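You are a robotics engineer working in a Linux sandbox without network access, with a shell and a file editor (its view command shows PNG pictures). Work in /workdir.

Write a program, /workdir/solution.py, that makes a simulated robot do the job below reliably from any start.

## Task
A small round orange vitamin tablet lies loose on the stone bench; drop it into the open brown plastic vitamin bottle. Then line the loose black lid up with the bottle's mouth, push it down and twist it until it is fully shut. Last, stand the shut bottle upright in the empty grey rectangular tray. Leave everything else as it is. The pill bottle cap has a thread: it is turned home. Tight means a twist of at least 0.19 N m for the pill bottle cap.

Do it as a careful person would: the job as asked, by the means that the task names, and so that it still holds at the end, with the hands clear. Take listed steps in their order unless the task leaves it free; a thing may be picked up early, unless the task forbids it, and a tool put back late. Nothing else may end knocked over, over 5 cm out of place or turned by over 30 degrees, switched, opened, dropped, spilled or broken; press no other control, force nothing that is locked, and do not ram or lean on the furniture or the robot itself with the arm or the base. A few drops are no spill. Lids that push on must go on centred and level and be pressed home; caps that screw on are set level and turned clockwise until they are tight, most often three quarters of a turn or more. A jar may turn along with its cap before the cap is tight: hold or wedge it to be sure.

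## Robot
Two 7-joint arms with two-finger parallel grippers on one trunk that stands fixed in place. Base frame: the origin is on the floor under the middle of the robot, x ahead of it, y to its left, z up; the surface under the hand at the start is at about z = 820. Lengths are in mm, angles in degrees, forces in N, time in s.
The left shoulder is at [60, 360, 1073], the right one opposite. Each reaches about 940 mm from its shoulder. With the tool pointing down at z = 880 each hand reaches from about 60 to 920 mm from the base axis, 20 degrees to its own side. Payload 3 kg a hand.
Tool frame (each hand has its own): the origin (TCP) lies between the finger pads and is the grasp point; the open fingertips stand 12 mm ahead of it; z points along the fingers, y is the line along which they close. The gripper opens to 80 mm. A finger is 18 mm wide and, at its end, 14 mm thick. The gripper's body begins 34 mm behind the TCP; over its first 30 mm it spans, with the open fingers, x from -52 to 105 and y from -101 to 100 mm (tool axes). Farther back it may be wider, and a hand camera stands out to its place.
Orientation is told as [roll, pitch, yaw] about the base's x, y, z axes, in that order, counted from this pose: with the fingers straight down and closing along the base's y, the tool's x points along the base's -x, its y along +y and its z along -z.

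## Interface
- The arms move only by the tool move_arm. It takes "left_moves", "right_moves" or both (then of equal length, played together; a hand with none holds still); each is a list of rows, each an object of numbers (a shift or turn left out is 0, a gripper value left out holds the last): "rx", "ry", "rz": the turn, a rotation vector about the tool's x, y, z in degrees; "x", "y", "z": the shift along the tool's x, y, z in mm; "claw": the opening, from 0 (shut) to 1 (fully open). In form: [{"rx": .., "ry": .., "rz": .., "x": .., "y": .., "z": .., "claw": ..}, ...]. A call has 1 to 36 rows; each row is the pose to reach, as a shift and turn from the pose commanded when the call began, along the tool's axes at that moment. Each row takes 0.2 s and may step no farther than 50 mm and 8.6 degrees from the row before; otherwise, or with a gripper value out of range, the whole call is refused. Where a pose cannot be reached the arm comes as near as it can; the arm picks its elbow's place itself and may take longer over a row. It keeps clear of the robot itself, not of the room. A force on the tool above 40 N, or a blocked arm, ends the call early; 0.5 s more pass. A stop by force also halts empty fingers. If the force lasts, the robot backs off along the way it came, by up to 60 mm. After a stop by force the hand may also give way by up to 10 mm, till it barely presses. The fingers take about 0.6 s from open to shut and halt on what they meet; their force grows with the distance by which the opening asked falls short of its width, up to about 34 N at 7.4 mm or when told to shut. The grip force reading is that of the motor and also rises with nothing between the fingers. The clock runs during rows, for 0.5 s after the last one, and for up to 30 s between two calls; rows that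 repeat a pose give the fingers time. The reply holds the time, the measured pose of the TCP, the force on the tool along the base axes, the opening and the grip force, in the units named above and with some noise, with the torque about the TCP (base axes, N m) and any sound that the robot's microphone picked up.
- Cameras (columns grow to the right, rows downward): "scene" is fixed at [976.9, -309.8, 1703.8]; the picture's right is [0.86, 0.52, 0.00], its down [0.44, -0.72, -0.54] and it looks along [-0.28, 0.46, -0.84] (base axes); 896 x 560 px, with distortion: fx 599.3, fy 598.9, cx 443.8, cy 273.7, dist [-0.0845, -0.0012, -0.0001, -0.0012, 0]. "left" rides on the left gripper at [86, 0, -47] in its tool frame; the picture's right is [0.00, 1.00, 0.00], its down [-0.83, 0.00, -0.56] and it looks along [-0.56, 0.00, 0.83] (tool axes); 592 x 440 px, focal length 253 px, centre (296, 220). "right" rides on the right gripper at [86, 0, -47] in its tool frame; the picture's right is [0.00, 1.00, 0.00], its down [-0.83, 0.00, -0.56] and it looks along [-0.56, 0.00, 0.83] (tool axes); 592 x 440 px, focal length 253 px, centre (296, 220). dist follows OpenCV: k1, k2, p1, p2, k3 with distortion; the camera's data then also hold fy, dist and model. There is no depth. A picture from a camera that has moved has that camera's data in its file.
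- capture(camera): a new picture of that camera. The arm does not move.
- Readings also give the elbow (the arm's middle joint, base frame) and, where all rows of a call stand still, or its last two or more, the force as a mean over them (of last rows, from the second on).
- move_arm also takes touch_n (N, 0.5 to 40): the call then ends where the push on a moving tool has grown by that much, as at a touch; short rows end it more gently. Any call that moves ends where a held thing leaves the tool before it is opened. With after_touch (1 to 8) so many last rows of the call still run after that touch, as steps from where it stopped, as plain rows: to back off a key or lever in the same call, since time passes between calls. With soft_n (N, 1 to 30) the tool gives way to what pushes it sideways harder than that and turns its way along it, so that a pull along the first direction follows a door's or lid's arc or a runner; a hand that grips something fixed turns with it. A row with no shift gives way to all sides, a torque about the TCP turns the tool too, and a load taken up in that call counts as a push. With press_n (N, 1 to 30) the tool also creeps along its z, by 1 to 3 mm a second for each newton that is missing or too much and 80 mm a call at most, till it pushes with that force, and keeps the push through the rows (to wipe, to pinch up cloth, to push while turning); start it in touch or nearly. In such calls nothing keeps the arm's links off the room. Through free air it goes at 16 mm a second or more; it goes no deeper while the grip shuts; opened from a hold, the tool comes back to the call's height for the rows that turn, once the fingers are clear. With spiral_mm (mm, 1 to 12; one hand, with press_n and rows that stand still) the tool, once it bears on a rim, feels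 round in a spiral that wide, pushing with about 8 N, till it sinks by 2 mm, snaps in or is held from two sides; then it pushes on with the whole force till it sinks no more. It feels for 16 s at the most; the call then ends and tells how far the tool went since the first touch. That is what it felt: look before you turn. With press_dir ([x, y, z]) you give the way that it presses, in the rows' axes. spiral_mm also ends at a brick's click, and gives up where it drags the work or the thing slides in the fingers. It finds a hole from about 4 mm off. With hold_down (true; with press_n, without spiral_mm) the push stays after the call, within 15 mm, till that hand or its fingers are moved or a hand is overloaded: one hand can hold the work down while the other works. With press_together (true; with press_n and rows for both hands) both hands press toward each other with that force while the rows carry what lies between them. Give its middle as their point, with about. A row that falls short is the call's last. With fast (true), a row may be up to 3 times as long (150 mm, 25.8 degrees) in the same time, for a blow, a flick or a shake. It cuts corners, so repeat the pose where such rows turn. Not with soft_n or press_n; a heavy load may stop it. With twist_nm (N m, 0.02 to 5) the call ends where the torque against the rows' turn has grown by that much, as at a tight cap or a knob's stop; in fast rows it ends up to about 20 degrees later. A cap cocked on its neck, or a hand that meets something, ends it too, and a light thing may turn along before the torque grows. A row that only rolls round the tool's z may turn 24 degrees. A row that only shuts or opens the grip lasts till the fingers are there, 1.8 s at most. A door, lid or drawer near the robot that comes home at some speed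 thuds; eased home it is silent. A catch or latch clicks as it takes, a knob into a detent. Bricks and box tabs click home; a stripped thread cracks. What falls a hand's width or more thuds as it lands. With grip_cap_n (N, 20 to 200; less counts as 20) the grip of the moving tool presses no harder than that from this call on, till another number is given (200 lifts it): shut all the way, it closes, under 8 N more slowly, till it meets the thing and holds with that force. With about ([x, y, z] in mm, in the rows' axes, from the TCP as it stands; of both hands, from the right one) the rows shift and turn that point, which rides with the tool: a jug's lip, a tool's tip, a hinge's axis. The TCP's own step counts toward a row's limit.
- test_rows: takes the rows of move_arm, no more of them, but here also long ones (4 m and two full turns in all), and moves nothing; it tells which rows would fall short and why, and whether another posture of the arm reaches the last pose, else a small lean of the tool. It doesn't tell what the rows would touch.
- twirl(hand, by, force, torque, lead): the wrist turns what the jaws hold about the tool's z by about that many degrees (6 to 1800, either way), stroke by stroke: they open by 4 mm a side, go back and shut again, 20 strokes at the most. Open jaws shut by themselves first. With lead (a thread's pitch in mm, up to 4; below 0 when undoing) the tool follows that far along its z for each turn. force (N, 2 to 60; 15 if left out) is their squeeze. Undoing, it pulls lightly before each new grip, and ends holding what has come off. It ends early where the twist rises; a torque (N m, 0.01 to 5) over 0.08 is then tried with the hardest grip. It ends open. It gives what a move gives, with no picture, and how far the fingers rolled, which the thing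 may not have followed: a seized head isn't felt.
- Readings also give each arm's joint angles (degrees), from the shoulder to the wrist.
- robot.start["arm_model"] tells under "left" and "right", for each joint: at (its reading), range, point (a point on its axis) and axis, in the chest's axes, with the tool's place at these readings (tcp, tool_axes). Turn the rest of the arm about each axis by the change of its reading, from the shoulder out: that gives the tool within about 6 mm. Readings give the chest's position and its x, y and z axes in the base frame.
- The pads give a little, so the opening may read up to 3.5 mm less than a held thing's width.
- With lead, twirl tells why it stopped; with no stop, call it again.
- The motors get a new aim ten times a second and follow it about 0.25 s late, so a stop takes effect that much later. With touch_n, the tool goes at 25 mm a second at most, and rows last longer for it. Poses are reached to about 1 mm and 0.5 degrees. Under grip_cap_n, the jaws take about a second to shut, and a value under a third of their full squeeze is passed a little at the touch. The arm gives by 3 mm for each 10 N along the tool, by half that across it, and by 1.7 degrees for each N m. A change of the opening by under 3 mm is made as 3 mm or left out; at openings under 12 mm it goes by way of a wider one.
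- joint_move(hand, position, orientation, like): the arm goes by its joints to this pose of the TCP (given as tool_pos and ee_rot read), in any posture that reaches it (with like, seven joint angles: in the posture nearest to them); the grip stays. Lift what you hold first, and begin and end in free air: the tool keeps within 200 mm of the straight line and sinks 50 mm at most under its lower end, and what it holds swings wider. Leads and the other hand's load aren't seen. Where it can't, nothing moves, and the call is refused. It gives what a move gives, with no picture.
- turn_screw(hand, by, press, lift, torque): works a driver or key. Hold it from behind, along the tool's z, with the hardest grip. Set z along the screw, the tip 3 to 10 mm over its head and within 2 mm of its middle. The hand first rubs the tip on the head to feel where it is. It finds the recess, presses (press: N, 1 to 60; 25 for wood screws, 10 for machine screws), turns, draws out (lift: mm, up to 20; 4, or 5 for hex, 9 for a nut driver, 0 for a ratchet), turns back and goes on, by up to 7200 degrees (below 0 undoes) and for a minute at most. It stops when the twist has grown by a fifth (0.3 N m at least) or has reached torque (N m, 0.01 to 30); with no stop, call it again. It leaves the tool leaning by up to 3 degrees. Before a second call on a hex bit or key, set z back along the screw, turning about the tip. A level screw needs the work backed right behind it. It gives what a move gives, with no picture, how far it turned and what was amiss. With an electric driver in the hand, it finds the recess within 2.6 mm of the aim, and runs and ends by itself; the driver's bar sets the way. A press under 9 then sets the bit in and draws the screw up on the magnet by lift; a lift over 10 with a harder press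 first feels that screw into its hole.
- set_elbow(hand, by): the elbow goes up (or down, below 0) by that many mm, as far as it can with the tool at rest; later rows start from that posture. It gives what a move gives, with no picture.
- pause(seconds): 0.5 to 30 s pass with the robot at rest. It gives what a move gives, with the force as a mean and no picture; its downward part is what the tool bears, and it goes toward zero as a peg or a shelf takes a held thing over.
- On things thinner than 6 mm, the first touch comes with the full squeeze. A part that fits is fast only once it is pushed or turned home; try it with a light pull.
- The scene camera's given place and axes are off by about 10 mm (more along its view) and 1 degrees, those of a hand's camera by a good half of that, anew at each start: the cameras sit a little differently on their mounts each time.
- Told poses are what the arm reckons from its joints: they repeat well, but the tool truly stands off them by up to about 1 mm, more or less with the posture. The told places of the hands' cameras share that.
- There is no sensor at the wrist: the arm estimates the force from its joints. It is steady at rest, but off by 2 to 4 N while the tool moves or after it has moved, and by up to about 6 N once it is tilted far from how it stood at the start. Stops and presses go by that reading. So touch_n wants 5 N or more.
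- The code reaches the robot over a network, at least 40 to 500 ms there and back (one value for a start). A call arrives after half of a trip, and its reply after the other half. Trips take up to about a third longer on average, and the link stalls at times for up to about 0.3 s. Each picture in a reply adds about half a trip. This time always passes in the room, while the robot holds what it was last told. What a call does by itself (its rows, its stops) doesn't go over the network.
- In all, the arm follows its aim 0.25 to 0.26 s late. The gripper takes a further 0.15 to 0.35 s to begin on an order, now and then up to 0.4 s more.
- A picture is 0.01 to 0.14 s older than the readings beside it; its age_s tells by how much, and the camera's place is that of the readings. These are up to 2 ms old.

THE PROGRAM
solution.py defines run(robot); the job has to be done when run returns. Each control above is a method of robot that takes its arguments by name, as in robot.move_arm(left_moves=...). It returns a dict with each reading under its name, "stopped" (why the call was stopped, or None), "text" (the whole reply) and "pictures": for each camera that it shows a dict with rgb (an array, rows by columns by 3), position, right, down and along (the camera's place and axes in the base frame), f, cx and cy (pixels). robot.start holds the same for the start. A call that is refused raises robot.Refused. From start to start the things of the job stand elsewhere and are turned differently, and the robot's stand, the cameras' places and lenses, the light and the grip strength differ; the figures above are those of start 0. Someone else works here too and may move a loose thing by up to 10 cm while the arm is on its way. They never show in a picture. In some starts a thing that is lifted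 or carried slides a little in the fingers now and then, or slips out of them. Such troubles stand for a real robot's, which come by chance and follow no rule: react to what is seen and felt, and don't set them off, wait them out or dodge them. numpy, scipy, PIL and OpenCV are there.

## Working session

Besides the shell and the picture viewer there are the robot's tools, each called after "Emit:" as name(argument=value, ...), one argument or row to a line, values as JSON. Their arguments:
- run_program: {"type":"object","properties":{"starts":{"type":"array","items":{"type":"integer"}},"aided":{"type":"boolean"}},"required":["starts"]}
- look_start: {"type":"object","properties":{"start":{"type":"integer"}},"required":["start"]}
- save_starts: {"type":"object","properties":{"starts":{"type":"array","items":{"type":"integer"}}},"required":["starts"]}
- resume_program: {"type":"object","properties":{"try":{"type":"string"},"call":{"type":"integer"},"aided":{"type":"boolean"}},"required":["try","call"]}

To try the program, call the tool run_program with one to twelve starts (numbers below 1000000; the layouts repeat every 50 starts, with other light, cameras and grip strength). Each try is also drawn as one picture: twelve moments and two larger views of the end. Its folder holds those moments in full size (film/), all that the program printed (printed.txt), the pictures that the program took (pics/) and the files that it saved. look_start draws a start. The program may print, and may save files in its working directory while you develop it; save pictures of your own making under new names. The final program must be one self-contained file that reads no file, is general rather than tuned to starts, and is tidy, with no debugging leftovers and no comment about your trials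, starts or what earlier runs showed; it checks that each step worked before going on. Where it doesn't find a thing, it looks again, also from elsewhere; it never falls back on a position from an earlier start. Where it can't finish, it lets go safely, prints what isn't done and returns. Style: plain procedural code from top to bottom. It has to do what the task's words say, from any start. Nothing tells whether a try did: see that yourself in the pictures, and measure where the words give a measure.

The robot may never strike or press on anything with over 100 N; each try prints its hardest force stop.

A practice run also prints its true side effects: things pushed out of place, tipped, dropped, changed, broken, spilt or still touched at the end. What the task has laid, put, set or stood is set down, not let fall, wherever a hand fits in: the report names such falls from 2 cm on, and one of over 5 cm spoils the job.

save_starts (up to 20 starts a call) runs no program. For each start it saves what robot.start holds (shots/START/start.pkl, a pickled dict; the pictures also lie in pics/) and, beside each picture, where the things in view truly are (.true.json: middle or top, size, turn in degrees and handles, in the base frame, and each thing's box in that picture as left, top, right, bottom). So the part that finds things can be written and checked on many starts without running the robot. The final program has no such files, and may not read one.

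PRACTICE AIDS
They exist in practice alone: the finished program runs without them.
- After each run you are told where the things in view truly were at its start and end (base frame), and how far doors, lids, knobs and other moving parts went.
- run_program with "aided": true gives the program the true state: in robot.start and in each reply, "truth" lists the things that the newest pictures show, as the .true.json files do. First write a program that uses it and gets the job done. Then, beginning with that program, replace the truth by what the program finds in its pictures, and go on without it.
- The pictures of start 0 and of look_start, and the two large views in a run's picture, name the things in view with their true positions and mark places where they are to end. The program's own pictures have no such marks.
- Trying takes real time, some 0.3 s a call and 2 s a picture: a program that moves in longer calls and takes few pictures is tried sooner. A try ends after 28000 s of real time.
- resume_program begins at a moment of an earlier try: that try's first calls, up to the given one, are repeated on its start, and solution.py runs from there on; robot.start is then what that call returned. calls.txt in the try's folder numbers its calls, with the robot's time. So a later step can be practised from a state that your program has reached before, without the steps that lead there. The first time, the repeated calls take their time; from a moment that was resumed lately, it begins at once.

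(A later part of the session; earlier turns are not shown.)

```bash
cd /workdir && sed -n 1,340p src/job.py
```

```text
# ---------------------------------------------------------------- looking round

def sweep(hand, poses):
    """Pictures of the hand's half of the bench; the poses are given for the left hand."""
    park(other(hand))
    views = []
    for x, y, z, yaw, pitch in poses:
        travel(hand, np.array([x, y * SIDE[hand], z]), yaw * SIDE[hand], pitch, 80)
        views.append(look(hand))
    return views


def first_survey():
    """Calibrates both hand cameras, finds the things and maps what else stands on the bench."""
    views = []
    for hand in ("right", "left"):
        mount[hand] = np.zeros(6)
        own = sweep(hand, SURVEY)
        if not calibrate(hand, own):
            own += sweep(hand, SECOND_SURVEY)
            if not calibrate(hand, own):
                raise Setback(f"the {hand} camera could not be calibrated")
        views += own
    heights, room["front"] = height_map(views)
    find_all(views)
    cells = MAP_CORNER + 4 * np.indices(heights.shape).transpose(1, 2, 0)
    for name, place in known.items():
        heights[outside_tray(cells, place) < 45 if name == "tray"
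                else distance(cells.transpose(2, 0, 1), place) < radius_of(name) + 32] = 0
    room["free"] = 4 * np.array([cv2.distanceTransform((heights <= max(level, 20)).astype(np.uint8), cv2.DIST_L2, 3)
                                 for level in range(0, 140, 10)]).clip(0, 100)


def needed():
    return ["tray", "bottle"] + ["cap"] * ("cap on" not in done) + ["tablet"] * ("tablet in" not in done)


def check_cap(views):
    """Reads from the colour of the standing bottle's neck whether the cap is on it."""
    if "tablet in" not in done or "cap tight" in done or is_lying(known["bottle"]):
        return
    some = showing(views, at_height(known["bottle"], BENCH + 55))
    neck = solid(SHAPES["bottle"][1:], *foot_and_axis("bottle", known["bottle"]))
    done.discard("cap on")
    if colour_share(some, "black", neck) > colour_share(some, "brown", neck):
        done.add("cap on")


def find_all(views):
    """Finds the things anew, and looks from other places for any that is missing."""
    known.clear()
    for poses in (None, SECOND_SURVEY, THIRD_SURVEY):
        if poses:
            views = sweep("left", poses) + sweep("right", poses)
        for name in ("tray", "bottle", "cap", "tablet"):
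            place = find(name, views) if name in needed() and name not in known else None
            if place is not None:
                known[name] = place
                if name == "bottle":
                    check_cap(views)
        if len(known) == len(needed()):
            break
    if "tablet in" in done and "cap on" not in done:
        spilt = find("tablet", views)
        if spilt is not None:
            known["tablet"] = spilt
            done.discard("tablet in")


def where(name):
    if name not in known:
        raise Setback(f"the {name} was not found")
    return known[name]


def look_at(hand, name):
    """Takes a new look at a thing and tells how far it is from where it was thought to be."""
    before = where(name)
    place = find(name, [look(hand)], before, 140)
    if place is None:
        raise Setback(f"the {name} is not where it was")
    known[name] = place
    if is_lying(place) != is_lying(before):
        return np.inf
    if name == "tray" or not is_lying(place):
        return distance(place, before)
    if name == "cap":
        place[2] = before[2] + (place[2] - before[2] + 90) % 180 - 90
    return distance(place, before) + 25 * distance(unit(place[2]), unit(before[2]))


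# ---------------------------------------------------------------- picking up and setting down

def handle_of(name, place):
    """The part that a thing is held by: the shut, standing bottle by its cap, so that it cannot sag far."""
    return "cap" if "cap on" in done and not is_lying(place) else name


def grip_point(name, place, yaw, pitch):
    """Where the tool's middle goes to hold a thing."""
    foot, axis = foot_and_axis(name, place)
    if name == "bottle":
        return foot + (78 if handle_of(name, place) == "cap" else 52 + 6 * axis[2]) * axis
    reach = 12 if is_lying(place) else (1 if name == "tablet" else 6) + 9 * np.sin(np.radians(pitch))
    return foot + reach * axis - 12 * rotation(yaw, pitch)[:, 2]


def home_in(hand, name, yaw, pitch):
    """Brings the open hand over a thing with two looks on the way; False if the thing has been moved."""
    park(other(hand))
    tried.append((hand, yaw))
    pitch = next((lean for lean in range(0, pitch, 4)
                  if reaches(hand, grip_point(name, known[name], yaw, lean), yaw, lean)), pitch)
    along = rotation(yaw, pitch)[:, 2]
    top = max(np.vstack(placed(name, known[name]))[:, 2].max() - grip_point(name, known[name], yaw, pitch)[2], 0)
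    for above, tolerance in ((90, 12), (36, 5)):
        travel(hand, grip_point(name, known[name], yaw, pitch) - (above + top) * along, yaw, pitch, JAWS[name])
        if look_at(hand, name) > tolerance:
            return False
    return True


def close_on(hand, name, yaw, pitch):
    """Feels its way down to the thing under the open hand, grips it and notes how it sits in the hand."""
    aim, along = grip_point(name, known[name], yaw, pitch), rotation(yaw, pitch)[:, 2]
    if abs(pitch - attitude(hand)[1]) > 2:
        move(hand, aim - 36 * along, yaw, pitch)
    if name == "tablet":
        move(hand, aim - 9 * along, yaw, pitch, step=12, touch_n=12)
        move(hand, aim + 4 * along, yaw, pitch, step=2, touch_n=6)
        if tool(hand)[0][2] > aim[2] + 2.5:
            raise Setback("the fingers met something before they reached the tablet")
        move(hand, at_height(aim, tool(hand)[0][2] + 0.8), yaw, pitch)
    elif move(hand, aim, yaw, pitch, step=8, touch_n=10):
        raise Setback(f"the fingers met something before they reached the {name}")
    grasp(hand, handle_of(name, known[name]), GENTLE)
    tried.clear()
    (point, axes), (foot, axis) = tool(hand), foot_and_axis(name, known[name])
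    held[hand] = {"name": name, "gap": gap_of(hand), "from": known.pop(name)[:2], "axis": axis @ axes * [1, 0, 1],
                  "offset": np.append((foot - point) @ axes * [1, 0, 1], 0)}


def pick(hand, name, yaw, pitch):
    """Grips a thing where it is; False if it has been moved."""
    if home_in(hand, name, yaw, pitch):
        close_on(hand, name, yaw, pitch)
    return hand in held


def held_pose(hand, offset, axes=None):
    """The held thing's foot and axis, from its shift in the tool's axes and its swing between the pads."""
    axes = tool(hand)[1] if axes is None else axes
    swung = axes @ Rotation.from_euler("y", offset[3], degrees=True).as_matrix()
    return tool(hand)[0] + swung @ offset[:3], swung @ held[hand]["axis"]


def held_solid(hand, offset, margin=0):
    shape = [[(height + margin * np.sign(height - 3), radius + margin) for height, radius in part]
             for part in shape_of(held[hand]["name"])]
    return solid(shape, *held_pose(hand, offset))


def underside(hand, axes=None):
    """The point below the held thing's middle, at the height of its lowest part; or as it would be with these axes."""
    points = np.vstack(solid(shape_of(held[hand]["name"]), *held_pose(hand, held[hand]["offset"], axes)))
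    return at_height((points.min(0) + points.max(0)) / 2, points[:, 2].min())


def check_hold(hand):
    """Measures anew how the held thing sits, as it may have slid; tells whether it is seen to be level."""
    view, before = look(hand), held[hand]["offset"]
    mask_fingers(view, 0.5)
    fits = [fit_solid([view], lambda numbers: held_solid(hand, numbers), before + [0, 0, 0, swing], (10, 6, 3))
            for swing in (0, -20, 20)]
    offset, share = max(fits, key=lambda fit: fit[1])
    DEBUG.append(("hold", before.round(1), offset.round(1), round(share, 2)))
    if share < 0.7 or np.abs(offset - before)[:3].max() > 15:
        return False
    held[hand]["offset"] = offset
    return held_pose(hand, offset)[1] @ UP > np.cos(np.radians(4))


def carry(hand, place, z, step=25, **options):
    """Moves the held thing's underside to a height and a place; with no place, straight up or down."""
    under = underside(hand)
    return move(hand, tool(hand)[0] + at_height(under if place is None else place, z) - under, step=step, **options)


def carry_low(hand, place):
    """Takes a thing that has just been gripped to a place, no higher over the bench than it has to go."""
    lift = carry_height(held[hand]["name"], held[hand]["from"], place)[0]
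    carry(hand, None, BENCH + lift, step=10)
    carry(hand, place, BENCH + lift)


def set_down(hand, place):
    """Lowers the held thing till it rests at a place, lets go and draws the hand away."""
    name, floor = held[hand]["name"], floor_at(place)
    if underside(hand)[2] > floor + 12:
        carry(hand, place, floor + 8, step=6, touch_n=7)
    touched = carry(hand, place, floor - 8, step=2, touch_n=6)
    under, axis = underside(hand), held_pose(hand, held[hand]["offset"])[1]
    if not touched or under[2] > floor + 22:
        carry(hand, None, under[2] + 10)
        raise Setback(f"the {name} did not come to rest at the height of the bench")
    del held[hand]
    known[name] = under[:2] if abs(axis[2]) > 0.7 else np.append(under[:2], bearing(axis))
    let_go(hand, name)
    withdraw(hand)


def withdraw(hand):
    """Opens an empty hand, draws it back along its fingers and brings it upright in free air."""
    if gap_of(hand) < 50 and tool(hand)[0][2] < MOUTH + 30:
        set_jaws(hand, gap_of(hand) + 25)
    if tool(hand)[0][2] < CRUISE - 30:
        back_off(hand, 70 if abs(attitude(hand)[1]) > 45 else 45)
        move(hand, drawn_in(hand, tool(hand)[0] + 60 * UP, *attitude(hand)))
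    yaw, pitch = attitude(hand)
    if abs(pitch) > 45:
        move(hand, at_height(tool(hand)[0], CRUISE + 10), yaw - 25 * SIDE[hand] * (pitch < 0), 0)


def shift(name, place):
    """Moves a standing thing to another place on the bench."""
    grip = choose_grip(name, [grip_point(name, point, 0, 0) for point in (known[name], place)], JAWS[name])
    if grip is None:
        raise Setback(f"the {name} is out of reach")
    hand, yaw, pitch = grip
    if pick(hand, name, yaw, pitch):
        carry_low(hand, place)
        set_down(hand, place)


# ---------------------------------------------------------------- righting what has fallen

def pose_cost(hand, name, point, yaw, pitch):
    """How poor a pose is for gripping or letting go, with the way into it."""
    if not reaches(hand, point, yaw, pitch):
        return 1e5
    return sum(hand_crowding(point - back * rotation(yaw, pitch)[:, 2], yaw, pitch, JAWS[name], [name])
               for back in (0, 40)) + 0.3 * abs(yaw - azimuth(hand, point))


def best_tipping_grip(name, place):
    """Cost, hand, yaw and pitch of a grip on a fallen thing, and how far it can be tipped up in that grip."""
    grips = []
    for hand, pitch in itertools.product(SIDE, TIPPING_PITCHES[name] + (0,)):
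        for yaw in place[2] % 180 + np.arange(-360, 181, 180) if is_lying(place) else range(-90, 91, 15):
            tips = pitch > 0 and (not is_lying(place) or unit(yaw) @ unit(place[2]) < 0)
            cost = pose_cost(hand, name, grip_point(name, place, yaw, pitch), yaw, pitch)
            grips.append((cost + retry_cost(hand, yaw) + 400 * (not tips), hand, yaw, pitch,
                          tips * (TIPPING - max([0, *place[3:]]))))
    return min(grips)


def best_tipped_pose(hand, pitch):
    """Cost, place, tool's point and yaw for setting the held thing down at that pitch, ready for the next grip."""
    name, poses = held[hand]["name"], []
    for spot in itertools.product(range(int(room["front"]) + 60, 761, 35), range(-210, 211, 35)):
        cost = 0.3 * distance(spot, held[hand]["from"]) + 5 * carry_height(name, spot, spot)[1]
        cost += 1e3 * (outside_tray(np.array(spot), where("tray")) < 40)
        for yaw in azimuth(hand, np.array(spot)) + SIDE[hand] * np.array((-100, 0, 70, 85, 100)):
            point = tool(hand)[0] + at_height(spot, BENCH) - underside(hand, rotation(yaw, pitch))
            axis = held_pose(hand, held[hand]["offset"], rotation(yaw, pitch))[1]
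            total = cost + pose_cost(hand, name, point, yaw, pitch)
            if total < 1e4 and abs(axis[2]) < 0.7:
                total += best_tipping_grip(name, np.array([*spot, bearing(axis)]))[0]
            poses.append((total, spot, tuple(point), yaw))
    return min(poses)


def roll_bottle(hand, way):
    """Rolls the lying bottle a little to the side that the way points to, under the shut fingertips."""
    place = known["bottle"]
    across = at_height(unit(place[2] + 90), 0)
    across *= np.sign(across @ way)
    tips = hand_points(0)[:16] @ rotation(*attitude(hand)).T
    top = at_height(place[:2] - 10 * unit(place[2]), floor_at(place) + 2 * radius_of("bottle")) - 11 * across
    top -= tips[tips[:, 2] < tips[:, 2].min() + 1].mean(0)
    move(hand, top + 12 * UP, gap=2, step=10)
    if not move(hand, top - 9 * UP, step=2, touch_n=6):
        raise Setback("the fingertips met no bottle")
    move(hand, tool(hand)[0] - 1.5 * UP)
    move(hand, tool(hand)[0] + 44 * across, step=4)
    move(hand, tool(hand)[0] + 15 * UP, step=4)


def roll_clear(hand, yaw, pitch):
    """If the lying bottle leaves no room for a finger, rolls it off; tells whether it did."""
    place, axes = known["bottle"], rotation(yaw, pitch)
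    fingers = np.vstack([hand_points(gap)[:16] for gap in (2 * radius_of("bottle"), JAWS["bottle"])])
    left, right = (crowding(grip_point("bottle", place, yaw, pitch) + fingers[side * fingers[:, 1] > 0] @ axes.T,
                            ["bottle"], 8) for side in (1, -1))
    if abs(left - right) < 30 or is_leaning(place):
        return False
    roll_bottle(hand, (right - left) * axes[:, 1])
    return True


def roll_nearer():
    """Fetches a bottle that lies too far off to be gripped."""
    grip = choose_grip("bottle", [grip_point("bottle", known["bottle"], 0, 0) + [20, 0, 34]], 0)
    if grip is None or is_leaning(known["bottle"]):
        raise Setback("the bottle has fallen where it is out of reach")
    hand, yaw, pitch = grip
    if home_in(hand, "bottle", yaw, pitch):
        move(hand, None, yaw, pitch)
        roll_bottle(hand, SHOULDER[hand] - tool(hand)[0])
        tried.clear()


def tip_up(name):
    """Gives a fallen thing a quarter turn toward upright; where it lies awkwardly, only turns it round."""
    cost, hand, yaw, pitch, tipping = best_tipping_grip(name, known[name])
    if cost > 1e4 and name == "bottle":
        roll_nearer()
        return
    if cost > 1e4:
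        raise Setback(f"the {name} has fallen where it is out of reach")
    upturned = not is_lying(known[name])
    if not home_in(hand, name, yaw, pitch) or name == "bottle" and roll_clear(hand, yaw, pitch):
        return
    close_on(hand, name, yaw, pitch)
    if upturned:
        held[hand]["offset"][:3] += height_of(name) * held[hand]["axis"]
        held[hand]["axis"] *= -1
    cost, spot, point, new_yaw = best_tipped_pose(hand, pitch - tipping)
    if cost > 1e4:
        raise Setback(f"there is no room to turn the {name} over")
    corners = [[*tool(hand)[0][:2], yaw, pitch], [*point[:2], new_yaw, 0], [*point[:2], new_yaw, pitch - tipping]]
    way = np.vstack([np.linspace(corners[0], corners[1], 16), np.linspace(corners[1], corners[2], 5)])
    load = (np.vstack(held_solid(hand, held[hand]["offset"]))[::9] - tool(hand)[0]) @ tool(hand)[1]
    z = min(BENCH + np.linalg.norm(load, axis=1).max() + np.array((12, 25, 50, 75, 100)), key=lambda z: z + sum(
        hand_crowding(at_height(pose, z), *pose[2:], JAWS[name], [])
        + crowding(at_height(pose, z) + load @ rotation(*pose[2:]).T, [], 15) for pose in way))
    for pose in corners:
        move(hand, at_height(pose, z), *pose[2:], step=20)
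    set_down(hand, np.array(spot, float))
```

```bash
cd /workdir && sed -n 340,670p src/job.py
```

```text
    set_down(hand, np.array(spot, float))


# ---------------------------------------------------------------- a place to work

def holder_way(place, heading):
    """The right hand's poses as it comes down and in to hold the bottle's body, from where the heading points."""
    point, along = at_height(place, BENCH + 49), rotation(heading, -75)[:, 2]
    return [(at_height(point - 90 * along, CRUISE), heading + 25, -15), (point - 90 * along + 60 * UP, heading, -75),
            (point - 70 * along, heading, -75), (point, heading, -75)]


def turner_pose(place, heading, turned):
    """The left hand holds the cap from the far side and swings round the bottle's axis."""
    return at_height(place, BENCH + 85), heading + 16 - turned, 60


def twisting_cost(place, heading):
    """How crowded and how stretched the hands would be, and whether this has failed before."""
    holder = holder_way(place, heading)
    turner = [turner_pose(place, heading, turned) for turned in (0, STROKE)]
    cost = sum(hand_crowding(point - back * rotation(yaw, pitch)[:, 2], yaw, pitch, 60, ["bottle", "cap", "tablet"])
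               for point, yaw, pitch in holder[-1:] + turner for back in (0, 35))
    cost += 20 * max(stretch("right", *holder[0]) - 700, stretch("left", *turner[-1]) - 700, 0)
    cost += 70 * sum(distance(place, spot) < 40 and heading == used for spot, used in twisted)
    return cost + abs(heading + 90)


def spot_cost(place):
    """How poor a place is for the bottle while the steps that are left are done on it."""
    cost = min(twisting_cost(place, heading) for heading in HEADINGS)
    cost += 10 * max(room["front"] + 60 - place[0], 0) + 10 * max(place[0] - 750, place[1] - 30, -200 - place[1], 0)
    cost += 1e3 * (outside_tray(place, where("tray")) < 50)
    cost += 1e3 * (not reaches("left", at_height(place, MOUTH + 65), 0, 0, 10 * ("cap on" in done)))
    return cost + sum(10 * max(95 - distance(place, known[name]), 0) for name in ("cap", "tablet") if name in known)


def bottle_is_ready():
    """Whether the bottle stands where both hands can work on it; if not, it is brought there."""
    place = known["bottle"]
    if spot_cost(place) < 120:
        return True
    spots = [np.array(spot, float) for spot in itertools.product(range(620, 751, 15), range(-200, 31, 15))]
    spot = min(spots, key=lambda spot: spot_cost(spot) + carry_height("bottle", place, spot)[1]
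               + 0.1 * distance(spot, place) + max(room["front"] + 110 - spot[0], 0))
    if spot_cost(place) < spot_cost(spot) + 60:
        return True
    shift("bottle", spot)
    return False


# ---------------------------------------------------------------- the four steps

def over_mouth(hand, height, yaw, most_pitch):
    """Takes the held thing over the bottle, follows the bottle if that has been moved; tells whether it hangs level."""
    for _ in range(4):
        goal = at_height(known["bottle"], MOUTH + height)
        pitch = least_pitch(hand, [goal], yaw, most_pitch, 10)
        if is_lying(known["bottle"]) or pitch is None:
            break
        move(hand, goal, yaw, pitch, step=25)
        is_level = check_hold(hand)
        if look_at(hand, "bottle") < 4:
            return is_level
    raise Setback("the bottle is no longer where this hand can work on it")


def drop_tablet():
    if "tablet" not in known and "tablet" in lost and distance(lost["tablet"], known["bottle"]) < 30:
        print("The tablet slipped over the bottle's mouth and is nowhere on the bench: taking it to be inside.")
        done.add("tablet in")
        return
    if not bottle_is_ready():
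        return
    grip = choose_grip("tablet", [grip_point("tablet", where("tablet"), 0, 0)], JAWS["tablet"])
    if grip is None:
        raise Setback("the tablet is out of reach")
    hand, yaw, pitch = grip
    if not pick(hand, "tablet", yaw, pitch):
        return
    carry(hand, None, MOUTH + 15, step=20)
    over_mouth(hand, 45, azimuth(hand, known["bottle"]), 40)
    yaw, pitch = attitude(hand)
    carry(hand, known["bottle"], MOUTH + 4 + 9 * np.sin(np.radians(pitch)), step=10, touch_n=8)
    if colour_share([look(hand)], "brown", placed("bottle", known["bottle"])[1:]) < 0.55:
        raise Setback("the tablet is not over the bottle's mouth")
    del held[hand]
    set_jaws(hand, 30)
    done.add("tablet in")
    back_off(hand, 30)
    travel(hand, drawn_in(hand, at_height(known["bottle"] + 60 * unit(yaw), CRUISE), yaw, pitch), yaw, pitch, 80)
    if find("tablet", [look(hand)]) is not None:
        done.remove("tablet in")
        raise Setback("the tablet fell beside the bottle")


def seat_cap(yaw):
    """Lines the held cap up with the mouth and lowers it; if it lands on the rim, feels round for the neck."""
    for _ in range(5):
        if not over_mouth("left", 65, yaw, 0):
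            raise Setback("the cap does not sit level in the fingers")
        level = at_height(known["bottle"], MOUTH) + tool("left")[0] - underside("left")
        settle("left", level + 2.5 * UP, yaw, 0)
        move("left", level - 16 * UP, yaw, 0, step=2, touch_n=7)
        DEBUG.append(("seat", (tool("left")[0] - level).round(1)))
        if tool("left")[0][2] > level[2] - 6.5:
            play("left", [{}] * 3, press_n=8, spiral_mm=3)
            DEBUG.append(("seat", "spiral", (tool("left")[0] - level).round(1)))
        if level[2] - 8 < tool("left")[0][2] < level[2] - 2.5:
            carry("left", None, MOUTH - 16, step=2, touch_n=7)
            DEBUG.append(("seat", "deeper", (tool("left")[0] - level).round(1)))
        if tool("left")[0][2] < level[2] - 14:
            raise Setback("the cap met no bottle")
        if tool("left")[0][2] < level[2] - 6.5:
            return
        unload("left")
        move("left", at_height(level, MOUTH + 65), step=15)
        if bottle_hangs_on():
            carry("left", None, MOUTH - 16, step=3, touch_n=7)
            return
    raise Setback("the cap does not go over the bottle's neck")


def bottle_hangs_on():
    """Whether the thread has caught after all, so that the bottle has come up with the cap."""
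    shoulder = solid([BOTTLE_BODY[2:]], underside("left") - 70 * UP)
    return colour_share([look("left")], "dark", shoulder) > 0.75


def unload(hand):
    """Takes the push off a hand that has been pressing down."""
    play(hand, [{"z": -4.0}, {"z": -8.0}, {"z": -12.0}])


def screw_on(yaw):
    """Presses the seated cap down and turns it clockwise till the bottle turns along."""
    set_jaws("left", 0)
    rows = [{}] * 3 + [{"rz": 8.0 * count} for count in range(1, 34)]
    stopped = play("left", rows, press_n=20, about=[*map(float, held["left"]["offset"][:2]), 0.0])
    wound["left"] = yaw - (130 if stopped else 264)
    del held["left"]
    done.add("cap on")
    unload("left")
    let_go("left", "bottle")
    back_off("left", 50)
    look_at("left", "bottle")


def put_cap_on():
    if is_lying(where("cap")):
        tip_up("cap")
        return
    if not bottle_is_ready():
        return
    grip = choose_grip("cap", [grip_point("cap", known["cap"], 0, 0)], JAWS["cap"], ["left"], 0)
    if grip is None:
        spots = [known["bottle"] + 120 * unit(angle) for angle in range(60, 121, 15)]
        shift("cap", min(spots, key=lambda spot: carry_height("cap", spot, spot)[1]))
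        return
    if not home_in("left", "cap", *grip[1:]):
        return
    if is_upturned(look("left"), known["cap"]):
        tip_up("cap")
        return
    close_on("left", "cap", *grip[1:])
    carry("left", None, MOUTH + 15, step=20)
    yaw = azimuth("left", known["bottle"]) + 104
    seat_cap(yaw)
    screw_on(yaw)


def twist():
    """Half the difference of the two wrists' torques about the bottle's axis."""
    return (readings["left_ft_torque"][2] - readings["right_ft_torque"][2]) / 2


def twist_home(place, heading):
    """Turns the cap on the held bottle stroke by stroke; tells whether it got tight."""
    firm_strokes = 0
    for _ in range(12):
        grasp("left", "cap", 200)
        slack, twists = twist(), []
        for turned in range(3, STROKE + 1, 3):
            move("left", None, *turner_pose(place, heading, turned)[1:])
            twists.append(twist() - slack)
            DEBUG.append(("twist", turned, round(twist() - slack, 2)))
            tight = sum(twists[-3:]) > 3 * TIGHT
            if tight:
                break
        set_jaws("left", JAWS["bottle"])
        firm_strokes += np.median(twists) > FIRM
        if tight or firm_strokes == 3:
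            return True
        move("left", *turner_pose(place, heading, 0))
    return False


def tighten_cap():
    if not bottle_is_ready():
        return
    heading = min(HEADINGS, key=lambda heading: twisting_cost(known["bottle"], heading))
    park("right")
    travel("left", at_height(known["bottle"], MOUTH + 65), heading + 16, 0, JAWS["bottle"])
    if look_at("left", "bottle") > 8:
        return
    seen_by_left = known["bottle"]
    waiting = at_height(seen_by_left - 130 * unit(heading), CRUISE)
    travel("left", waiting, heading + 16)
    twisted.append((seen_by_left, heading))
    above, leaning, near, _ = holder_way(seen_by_left, heading)
    travel("right", *above, 80)
    move("right", *leaning)
    move("right", *near, step=15)
    if look_at("right", "bottle") > 5:
        withdraw("right")
        return
    if move("right", *holder_way(known["bottle"], heading)[-1], step=8, touch_n=12):
        raise Setback("the right hand met something on its way to the bottle")
    grasp("right", "bottle", 200)
    point, yaw, pitch = turner_pose(seen_by_left, heading, 0)
    move("left", point - 70 * rotation(yaw, pitch)[:, 2], yaw, pitch)
    if move("left", point, yaw, pitch, step=8, touch_n=12):
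        raise Setback("the left hand met something on its way to the cap")
    if not twist_home(seen_by_left, heading):
        raise Setback("the cap turns without getting tight")
    done.add("cap tight")
    withdraw("left")
    travel("left", waiting, heading + 16)
    let_go("right", "bottle")
    withdraw("right")


def spot_in_tray():
    """The middle of the tray, or a place nearer to the robot in it if the middle is far."""
    tray = where("tray")
    spots = [tray[:2] + along * unit(tray[2]) for along in (0, -30, 30, -55, 55)]
    return min(spots, key=lambda spot: max(distance(spot, SHOULDER["left"]), 760) + max(room["front"] + 40 - spot[0], 0))


def look_into_tray(hand):
    park(other(hand))
    yaw = azimuth(hand, where("tray"))
    travel(hand, drawn_in(hand, at_height(known["tray"][:2] - 70 * unit(yaw), CRUISE + 40), yaw, 0), yaw, 0, 80)
    look_at(hand, "tray")


def stand_in_tray():
    look_into_tray("left")
    points = [grip_point("bottle", place, 0, 0) for place in (known["bottle"], spot_in_tray())]
    grip = choose_grip("bottle", points, JAWS["bottle"])
    if grip is None:
        if bottle_is_ready():
            raise Setback("the tray is out of reach")
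        return
    hand, yaw, pitch = grip
    if not pick(hand, "bottle", yaw, pitch):
        return
    way = np.linspace(held[hand]["from"], spot_in_tray(), 100)
    way = way[outside_tray(way, known["tray"]) > 45]
    if len(way) > 10:
        carry_low(hand, way[-1])
        if carry(hand, None, BENCH + 7, step=4, touch_n=6):
            print("The bottle has slid in the fingers: taking a new hold.")
            set_down(hand, way[-1])
            return
    carry(hand, None, TRAY_RIM + 24, step=15)
    carry(hand, spot_in_tray(), TRAY_RIM + 24)
    if look_at(hand, "tray") > 25:
        raise Setback("the tray is no longer under the bottle")
    set_down(hand, spot_in_tray())
    look_into_tray(hand)
    look_at(hand, "bottle")
    if not is_lying(known["bottle"]) and outside_tray(known["bottle"], known["tray"]) < -20:
        done.add("in tray")


def free_hands():
    """Puts back whatever a hand still holds and takes both hands clear of the bench."""
    for hand in ("left", "right"):
        try:
            if hand in held and gap_of(hand) > held[hand]["gap"] - 8:
                place, under = held[hand]["from"], underside(hand)
                z = max(under[2], BENCH + carry_height(held[hand]["name"], under, place)[0] + 10)
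                carry(hand, None, z, step=15)
                carry(hand, place, z)
                set_down(hand, place)
        except (Setback, robot.Refused) as trouble:
            print("While putting it back:", trouble)
        held.pop(hand, None)
        try:
            withdraw(hand)
            park(hand)
        except (Setback, robot.Refused) as trouble:
            print("While drawing back:", trouble)


def run(given_robot):
    global robot
    robot = given_robot
    for state in (readings, room, known, held, lost, tried, twisted, done):
        state.clear()
    readings.update(robot.start)
    wound.update(left=0.0, right=0.0)
    steps = {"tablet in": drop_tablet, "cap on": put_cap_on, "cap tight": tighten_cap, "in tray": stand_in_tray}
    setbacks, unsure = 0, False
    for _ in range(80):
        try:
            if "free" not in room:
                first_survey()
            elif unsure:
                find_all(sweep("left", SURVEY) + sweep("right", SURVEY))
            unsure = False
            if is_lying(where("bottle")):
                tip_up("bottle")
            else:
                next(step for name, step in steps.items() if name not in done)()
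        except (Setback, robot.Refused) as trouble:
            print("Setback:", trouble)
            free_hands()
            setbacks, unsure = setbacks + 1, True
        if len(done) == len(steps) or setbacks == 14:
            break
    free_hands()
    missing = [name for name in steps if name not in done]
    print("Not done: " + ", ".join(missing) if missing else "The shut bottle stands in the tray with the tablet in it.")
```

View /workdir/runs/044_start133/film.png

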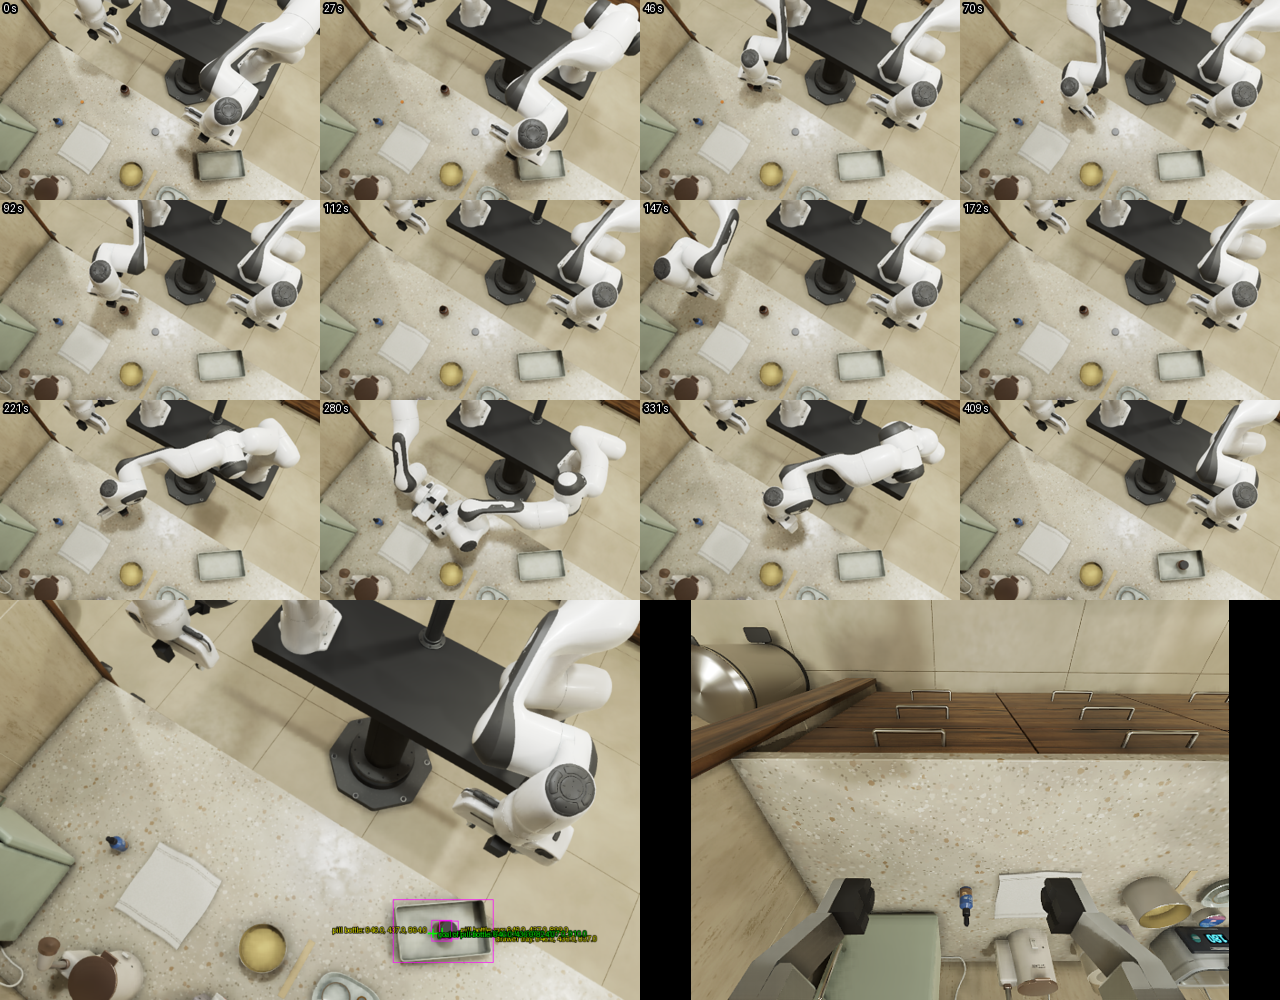

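```bash
cd /workdir && cat src/vision.py
```

```text
# ---------------------------------------------------------------- cameras

def colour_maps(rgb):
    """For each pixel, how well it fits the colours of the things."""
    red, green, blue = cv2.split(cv2.GaussianBlur(rgb, (0, 0), 0.8))
    dark, warm = ramp(green, 0.7, 0.45), ramp((red - green) / (red + green), 0.06, 0.16)
    orange = ramp((red - blue) / (red + blue), 0.2, 0.36) * ramp(red, 0.28, 0.48) * ramp(green / red, 0.9, 0.8)
    return {"dark": dark, "black": dark * (1 - warm), "brown": dark * warm, "orange": orange}


def make_view(picture, hand, pose, gap):
    """A hand camera's picture, scaled so that the bench is about white, with its geometry."""
    rgb = picture["rgb"].astype(np.float32) + 4
    rgb /= np.median(rgb[:280].reshape(-1, 3), axis=0)
    lens = np.array([[picture["f"], 0, picture["cx"]],
                     [0, picture.get("fy", picture["f"]), picture["cy"]], [0, 0, 1]])
    if "dist" in picture:
        rgb = np.maximum(cv2.undistort(rgb, lens, np.array(picture["dist"], float)), 0.01)
    axes = np.array([picture["right"], picture["down"], picture["along"]]).T
    view = {"hand": hand, "rgb": rgb, "lens": lens, "pose": pose, "gap": gap, **colour_maps(rgb),
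            "place": np.array(picture["position"], float), "axes": Rotation.from_matrix(axes).as_matrix()}
    mask_fingers(view)
    return view


def mask_fingers(view, margin=2):
    """Marks the pixels that show the room and not the hand's own fingers."""
    view["open"] = np.zeros(view["rgb"].shape[:2], np.uint8)
    view["open"][3:-3, 3:-3] = 1
    point, axes = view["pose"]
    inner = view["gap"] / 2 - margin - 1
    for side in (-1, 1):
        corners = [(x * (9 + margin), side * y, z) for x in (-1, 1)
                   for y, z in ((inner, 12 + margin), (inner + 17 + 2 * margin, 12 + margin),
                                (inner - 6, -30), (inner + 50, -30))]
        mask_out(view, point + np.array(corners) @ axes.T)


def mask_out(view, points):
    cv2.fillConvexPoly(view["open"], cv2.convexHull(project(view, points).round().astype(np.int32)), 0)


def camera(view, error=None):
    """The camera's true place and axes, given the error of its mount."""
    error = mount[view["hand"]] if error is None else error
    return (view["place"] + view["axes"] @ error[:3],
            view["axes"] @ Rotation.from_rotvec(error[3:], degrees=True).as_matrix())


def project(view, points):
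    place, axes = camera(view)
    rays = (points - place) @ axes @ view["lens"].T
    return rays[..., :2] / np.maximum(rays[..., 2:], 5)


def onto_bench(view, pixels, error):
    place, axes = camera(view, error)
    rays = np.c_[pixels, np.ones(len(pixels))] @ np.linalg.inv(view["lens"]).T @ axes.T
    return place[:2] + rays[:, :2] * (BENCH - place[2]) / rays[:, 2:]


def top_view(view, image, z, cell=1):
    """The image laid onto the level plane at z, and where that is seen steeply enough."""
    place, axes = camera(view)
    x, y = MAP_CORNER - place[:2]
    warp = view["lens"] @ axes.T @ np.array([[0, cell, x], [cell, 0, y], [0, 0, z - place[2]]])
    rows, columns = MAP_SIZE // cell
    i, j = np.ogrid[:rows, :columns]
    steep = (x + i * cell) ** 2 + (y + j * cell) ** 2 < (2.2 * (place[2] - z)) ** 2
    ahead = warp[2, 0] * j + warp[2, 1] * i + warp[2, 2] > 5
    laid, seen = (cv2.warpPerspective(layer, warp, (columns, rows), borderMode=cv2.BORDER_REPLICATE,
                                      flags=cv2.INTER_LINEAR | cv2.WARP_INVERSE_MAP)
                  for layer in (image, view["open"]))
    return laid, (seen > 0) & steep & ahead


def speckles(view):
    """The bench's grain from above, free of light and shade."""
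    laid, seen = top_view(view, np.log(view["rgb"].mean(2)), BENCH)
    return np.clip(cv2.GaussianBlur(laid, (0, 0), 1.2) - cv2.GaussianBlur(laid, (0, 0), 4), -0.08, 0.08), seen


def match_speckles(views, reach):
    """For each pair of views, the pixels that show the same patches of the bench."""
    grains = [speckles(view) for view in views]
    half, wide = 20, 20 + reach
    matches = []
    for a, b in itertools.combinations(range(len(views)), 2):
        shared = cv2.erode((grains[a][1] & grains[b][1]).astype(np.uint8), np.ones((2 * half, 2 * half)))
        pairs = []
        for i, j in itertools.product(*(range(wide, size - wide - 1, 30) for size in MAP_SIZE)):
            if not shared[i, j]:
                continue
            score = cv2.matchTemplate(grains[b][0][i - wide:i + wide + 1, j - wide:j + wide + 1],
                                      grains[a][0][i - half:i + half + 1, j - half:j + half + 1],
                                      cv2.TM_CCOEFF_NORMED)
            k, m = np.unravel_index(score.argmax(), score.shape)
            if score[k, m] > 0.7 and min(k, m) > 0 and max(k, m) < 2 * reach:
                pairs.append([[i, j, BENCH], [i + k - reach + peak(*score[k - 1:k + 2, m]),
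                                              j + m - reach + peak(*score[k, m - 1:m + 2]), BENCH]])
        if len(pairs) > 3:
            points = np.array(pairs) + at_height(MAP_CORNER, 0)
            matches.append((views[a], project(views[a], points[:, 0]), views[b], project(views[b], points[:, 1])))
    return matches


def calibrate(hand, views):
    """Finds the camera's mount error that makes the bench's grain agree in all views."""
    def mismatch(error):
        gaps = [(onto_bench(a, in_a, error) - onto_bench(b, in_b, error)).ravel() for a, in_a, b, in_b in matches]
        return np.concatenate(gaps + [error * [0.1, 0.1, 0.1, 1, 1, 1]])

    for reach, margin in ((36, 9), (5, 3)):
        for view in views:
            mask_fingers(view, margin)
        matches = match_speckles(views, reach)
        rough = least_squares(mismatch, mount[hand], loss="soft_l1").x
        mount[hand] = least_squares(mismatch, rough, loss="cauchy", f_scale=0.5).x
    left_over = np.abs(mismatch(mount[hand]))
    return len(left_over) > 150 and np.median(left_over) < 0.8


def height_map(views):
    """How high things may stand on each 4 mm cell: space is free along rays that end on bare bench."""
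    grains, plain = [], []
    for view in views:
        grain, seen = speckles(view)
        shade = cv2.GaussianBlur(np.log(top_view(view, view["rgb"][..., 2], BENCH)[0]), (0, 0), 3)
        grains.append(grain)
        plain.append(seen & (shade > -1) & (cv2.morphologyEx(shade, cv2.MORPH_GRADIENT, np.ones((13, 13))) < 0.5))
    power = [cv2.blur(grain * grain, (25, 25)) + 1e-6 for grain in grains]
    bare = [np.zeros(MAP_SIZE, bool) for _ in views]
    for a, b in itertools.combinations(range(len(views)), 2):
        if np.linalg.norm(views[a]["place"] - views[b]["place"]) > 80:
            alike = cv2.blur(grains[a] * grains[b], (25, 25)) > 0.62 * np.sqrt(power[a] * power[b])
            bare[a] |= alike & plain[a] & plain[b]
            bare[b] |= alike & plain[a] & plain[b]
    bare = [(cv2.blur(cells.astype(np.float32), (29, 29))[::4, ::4] > 0.8).astype(np.uint8) for cells in bare]
    filled = np.ones(bare[0].shape, bool)
    heights = np.zeros(bare[0].shape)
    for height in range(0, 130, 10):
        for view, cells in zip(views, bare):
            place = camera(view)[0]
            scale = (place[2] - BENCH) / (place[2] - BENCH - height)
            i, j = (place[:2] - MAP_CORNER) / 4 * (1 - scale)
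            filled &= cv2.warpAffine(cells, np.array([[scale, 0, j], [0, scale, i]]), cells.shape[::-1],
                                     flags=cv2.INTER_NEAREST | cv2.WARP_INVERSE_MAP) == 0
        heights[filled] = height + 10
    share = (heights == 0).mean(1)
    front = np.argmax(share > 0.5 * share.max())
    heights[:front + 4] = 0
    return heights, MAP_CORNER[0] + 4 * front


# ---------------------------------------------------------------- finding things

def solid(shape, foot, axis=UP):
    """Points on the rings of each part of a round thing."""
    across = np.cross(axis, [0.6, 0.64, 0.48])
    across /= np.linalg.norm(across)
    ring = unit(np.arange(0, 360, 5)).T @ np.array([across, np.cross(axis, across)])
    return [np.vstack([foot + height * axis + radius * ring for height, radius in part]) for part in shape]


def outline(view, parts):
    """A solid's visible outline and its whole length. Rows: pixel, outward normal, two points and share between."""
    pixels = project(view, np.vstack(parts)).astype(np.float32)
    firsts = np.cumsum([0] + [len(part) for part in parts])
    hulls = [a + cv2.convexHull(pixels[a:b], returnPoints=False)[:, 0] for a, b in zip(firsts, firsts[1:])]
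    rows = []
    for hull in hulls:
        others = [pixels[other] for other in hulls if other is not hull]
        sides = pixels[np.roll(hull, -1)] - pixels[hull]
        lengths = np.linalg.norm(sides, axis=1) + 1e-6
        run = np.cumsum(lengths)
        marks = np.arange(0, run[-1], max(2, run[-1] / 120))
        i = np.minimum(np.searchsorted(run, marks), len(run) - 1)
        shares = 1 - (run[i] - marks) / lengths[i]
        rows += [row for row in np.c_[pixels[hull[i]] + sides[i] * shares[:, None],
                                      sides[i, ::-1] * [1, -1] / lengths[i, None], hull[i], np.roll(hull, -1)[i], shares]
                 if all(cv2.pointPolygonTest(other, tuple(row[:2]), True) < -1 for other in others)]
    rows = np.array(rows).reshape(-1, 7)
    return rows[map_coordinates(view["open"], [rows[:, 1], rows[:, 0]], order=0) > 0], len(rows)


def find_edges(view, parts, reach):
    """The outline's rows, moved to where the picture steps from dark to bright in blue near them."""
    rows, count = outline(view, parts)
    steps = np.arange(-reach - 2, reach + 2.1, 0.5)
    probes = rows[:, None, :2] + rows[:, None, 2:4] * steps[:, None]
    level = map_coordinates(view["rgb"][..., 2], [probes[..., 1], probes[..., 0]], order=1, mode="nearest")
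    slope = gaussian_filter1d(level, 1.6, axis=1, order=1)
    i, k = np.arange(len(rows)), 4 + (slope * (1 - 0.4 * (steps / reach) ** 2))[:, 4:-4].argmax(1)
    shift = steps[k] + 0.5 * np.clip(peak(slope[i, k - 1], slope[i, k], slope[i, k + 1]), -1, 1)
    rows[:, :2] += rows[:, 2:4] * shift[:, None]
    return rows[level[i, k - 4] < 0.78 * level[i, k + 4]], len(rows), count


def edge_gaps(view, parts, edges):
    """How many pixels each edge lies outside its point of the solid's outline."""
    first, second = project(view, np.vstack(parts))[edges[:, 4:6].T.astype(int)]
    return ((edges[:, :2] - first - (second - first) * edges[:, 6:]) * edges[:, 2:4]).sum(1)


def fit_solid(views, build, guess, reaches):
    """Fits the numbers that build() makes a solid from; also tells the share of its outline that is borne out."""
    def misfit(numbers):
        parts = build(numbers)
        gaps = [edge_gaps(view, parts, edges) for view, (edges, _, _) in zip(views, found)]
        return np.concatenate(gaps + [0.02 * (numbers - guess)])

    guess = numbers = np.array(guess, float)
    for reach in (*reaches, 0):
        parts = build(numbers)
        spans = [max(2.5, reach * view["lens"][0, 0] / np.linalg.norm(parts[0].mean(0) - view["place"]))
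                 for view in views]
        found = [find_edges(view, parts, span) for view, span in zip(views, spans)]
        numbers = numbers + least_squares(lambda step: misfit(numbers + step), 0 * numbers, loss="cauchy",
                                          f_scale=np.mean(spans) / 5, max_nfev=12, xtol=1e-3).x
    shown = max(sum(visible for _, visible, _ in found), 0.55 * min(count for _, _, count in found), 1)
    return numbers, (np.abs(misfit(numbers)[:-len(guess)]) < 1.1).sum() / shown


def disc(radius):
    cells = cv2.getStructuringElement(cv2.MORPH_ELLIPSE, (2 * radius + 1, 2 * radius + 1)).astype(np.float32)
    return cells / cells.sum()


def patches(views, colour, z, radius, near, within):
    """The likeliest places of a round patch of that colour at height z."""
    total = weight = 0
    for view in views:
        laid, seen = top_view(view, view[colour], z, 2)
        total, weight = total + laid * seen, weight + seen.astype(np.float32)
    inner, outer = (cv2.filter2D(total, -1, disc(r)) / (cv2.filter2D(weight, -1, disc(r)) + 0.1)
                    for r in (round(radius / 2), round(radius * 1.1)))
    score = inner - outer
    x, y = MAP_CORNER[:, None, None] + 2 * np.indices(score.shape)
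    score[(np.hypot(x - near[0], y - near[1]) > within) | (x < room["front"] - 25)] = 0
    i, j = np.nonzero((score > 0.12) & (score == cv2.dilate(score, np.ones((11, 11)))))
    return [np.array([x[i[k], j[k]], y[i[k], j[k]]]) for k in np.argsort(-score[i, j])[:8]]


def silhouette(view, parts):
    inside = np.zeros_like(view["open"])
    for part in parts:
        cv2.fillConvexPoly(inside, cv2.convexHull(project(view, part).round().astype(np.int32)), 1)
    return inside & view["open"] > 0


def colour_share(views, colour, parts):
    """How much of the solid's picture has that colour."""
    return np.concatenate([view[colour][silhouette(view, parts)] for view in views] + [[0]]).mean()


def showing(views, point):
    """The views that show a point from fairly near."""
    return [view for view in views if distance(view["place"], point) < max(2.2 * (view["place"][2] - point[2]), 230)
            and map_coordinates(view["open"], project(view, point)[::-1, None], order=0)[0]]


def shape_of(name):
    return CAPPED_BOTTLE if name == "bottle" and "cap on" in done else SHAPES[name]


def radius_of(name):
    return max(radius for part in shape_of(name) for _, radius in part)


def height_of(name):
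    return shape_of(name)[-1][-1][0]


def outside_tray(points, tray):
    """How far points lie outside the tray's rim; below 0 inside it."""
    axes = np.array([unit(tray[2]), unit(tray[2] + 90)])
    return (np.abs((points[..., :2] - tray[:2]) @ axes.T) - TRAY_HALF).max(-1)


def floor_at(place):
    return TRAY_FLOOR if "tray" in known and outside_tray(place[:2], known["tray"]) < 0 else BENCH


def is_lying(place):
    """A place is (x, y); a fallen thing's also has its heading from foot to top, and its rise if it leans."""
    return len(place) > 2


def is_leaning(place):
    return len(place) > 3


def foot_and_axis(name, place):
    if not is_lying(place):
        return at_height(place, floor_at(place)), UP
    level, rise = unit(sum(place[3:]))
    axis = at_height(level * unit(place[2]), rise)
    middle = at_height(place, floor_at(place) + abs(level) * radius_of(name) + abs(rise) * height_of(name) / 2)
    return middle - axis * height_of(name) / 2, axis


def placed(name, place):
    return solid(shape_of(name), *foot_and_axis(name, place))


def brown_cover(views, place):
    """How well a fallen bottle's body covers the brown in the views, with something dark at its top end."""
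    body, top = placed("bottle", place)
    cover = 0
    for view in views:
        inside = silhouette(view, [body[::3]])
        beyond = silhouette(view, [top[::3]]) & ~inside
        cover += (view["brown"][inside] - 0.15).sum() + 0.4 * (view["dark"][beyond] - 0.7).sum()
    return cover


def fallen_guesses(name, views, places, near):
    """The likeliest ways that a thing lies about these places; near the tray's rim the bottle may lean on it."""
    guesses = [np.append(place, heading + sum(near[2:3])) for place in places for heading in range(0, 360, 45)]
    if name != "bottle":
        return guesses
    guesses.sort(key=lambda guess: -brown_cover(showing(views, at_height(guess, BENCH)), guess))
    better = []
    for guess in guesses[:4]:
        some = showing(views, at_height(guess, BENCH))
        leans = "tray" in known and abs(outside_tray(guess[:2], known["tray"])) < 50
        for turn, rise in itertools.product((0, 180), ([], [40], [-40]) if leans else ([],)):
            start = np.append(guess + [0, 0, turn], rise)
            simplex = start + 12 * np.eye(len(start) + 1, len(start), -1)
            better.append(minimize(lambda place: -brown_cover(some, place), start, method="Nelder-Mead",
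                                   options={"initial_simplex": simplex, "xatol": 1, "fatol": np.inf}))
    better.sort(key=lambda result: result.fun * (1 - 0.04 * len(result.x)))
    return [near] * is_lying(near) + [result.x for result in better[:8]]


def find_round(name, views, near, within, lying):
    """By how much the best fit of the tablet, the cap or the bottle passes muster, and its place or None."""
    colour, least_colour, least_share = {"tablet": ("orange", 0.35, 0.75), "cap": ("black", 0.5, 0.7),
                                         "bottle": ("brown", 0.07 if "cap on" in done else 0.2, 0.42)}[name]
    z = BENCH + (radius_of(name) if lying else min(height_of(name) - 2, 55))
    reaches = {("cap", True): (16, 12, 6, 3), ("bottle", False): (12, 6, 3)}.get((name, lying), (6, 3))
    places = [np.array(near[:2], float)] + patches(views, colour, z, radius_of(name), near, within)
    if name == "bottle":
        places += patches(views, "dark", z if lying else MOUTH, 17, near, within)
    margin, best = 0, None
    for guess in fallen_guesses(name, views, places, near) if lying else places:
        some = showing(views, at_height(guess, z))
        needs = 0 if guess is near and is_leaning(near) else least_colour  # seen end on, the cap hides the body
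        if not some or colour_share(some, colour, placed(name, guess)) < needs / 2:
            continue
        found, share = fit_solid(some, lambda numbers: placed(name, numbers), guess, reaches)
        DEBUG.append((name, found.round(1), round(share, 2), round(colour_share(some, colour, placed(name, found)), 2), len(some), guess.round()))
        if is_leaning(found) and not 20 < abs(found[3]) < 75:
            continue
        share += 0.15 * (distance(found, near) < 4)
        if share - least_share > margin and colour_share(some, colour, placed(name, found)) >= needs:
            margin, best = share - least_share, found
    return margin, best


def along_rim(layer, heading, side):
    """For each place of the tray's middle, the mean of a map of 2 mm cells along one of the tray's four sides."""
    rows, columns = layer.shape
    layer = np.pad(layer.astype(np.float32), 66)
    marks = (unit(heading + 90 * side) * TRAY_HALF[side % 2]
             + np.outer(np.linspace(-0.9, 0.9, 14), unit(heading + 90 * side + 90)) * TRAY_HALF[1 - side % 2])
    return sum(layer[i:i + rows, j:j + columns] for i, j in (marks / 2 + 66).round().astype(int)) / len(marks)


def find_tray(views, near, within):
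    """The tray's middle and heading, from the thin bright line of its rim; or None."""
    total = weight = 0
    for view in views:
        laid, seen = top_view(view, np.log(view["rgb"].mean(2)), TRAY_RIM)
        laid = cv2.GaussianBlur(laid, (0, 0), 1.6)
        bends = np.array([cv2.Sobel(laid, -1, dx, dy)[::2, ::2] for dx, dy in ((0, 2), (1, 1), (2, 0))])
        seen = cv2.erode(seen.astype(np.uint8), np.ones((7, 7)))[::2, ::2]
        total, weight = total + seen * bends / (np.linalg.norm(bends, axis=0) + 0.03), weight + seen
    bends = total / np.maximum(weight, 1)
    cells = MAP_CORNER[:, None, None] + 2 * np.indices(weight.shape)
    away = distance(cells, near)
    best, best_score = None, 0.25
    for heading in np.arange(0, 180, 1.5):
        ridges = [np.tensordot(-np.float32([x * x, 2 * x * y, y * y]), bends, 1)
                  for x, y in (unit(heading), unit(heading + 90))]
        score = np.clip([along_rim(ridges[side % 2], heading, side) for side in range(4)], 0, 0.45).mean(0)
        if len(near) == 3 and abs((heading - near[2] + 90) % 180 - 90) < 2:
            # Where the tray was before, the hidden part of its rim does not count against it.
            shown = np.mean([along_rim(weight > 0, heading, side) for side in range(4)], 0)
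            score[away < 4] /= np.maximum(shown[away < 4], 0.3)
        i, j = np.unravel_index((score * (away < within)).argmax(), score.shape)
        DEBUG.append(("tray", *cells[:, i, j], heading, score[i, j]))
        if score[i, j] > best_score:
            best, best_score = np.append(cells[:, i, j], heading), score[i, j]
    return best


def is_upturned(view, place):
    """Whether the cap lies open side up: its far inner wall is then much darker than its near rim."""
    away = unit(bearing(place - view["place"][:2]) + np.arange(-60, 61, 5)).T
    top = np.full(len(away), floor_at(place) + height_of("cap"))
    wall, rim = (map_coordinates(view["rgb"].mean(2), project(view, np.c_[place + radius * away, top]).T[::-1], order=1)
                 for radius in (13, -17.2))
    return np.median(wall) < 0.55 * np.median(rim)


def find(name, views, near=(0, 0), within=1e4):
    """Looks for a thing in all the views together, then in each alone; in doubt, also as if it had been tipped."""
    for group in [views] + [[view] for view in reversed(views) if len(views) > 1]:
        if name == "tray":
            place = find_tray(group, near, within)
        else:
            margin, place = find_round(name, group, near, within, is_lying(near))
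            if margin < 0.2 and name != "tablet":
                tipped_margin, tipped_place = find_round(name, group, near, within, not is_lying(near))
                place = tipped_place if tipped_margin > margin + 0.05 else place
        if place is not None:
            return place
    return None
```

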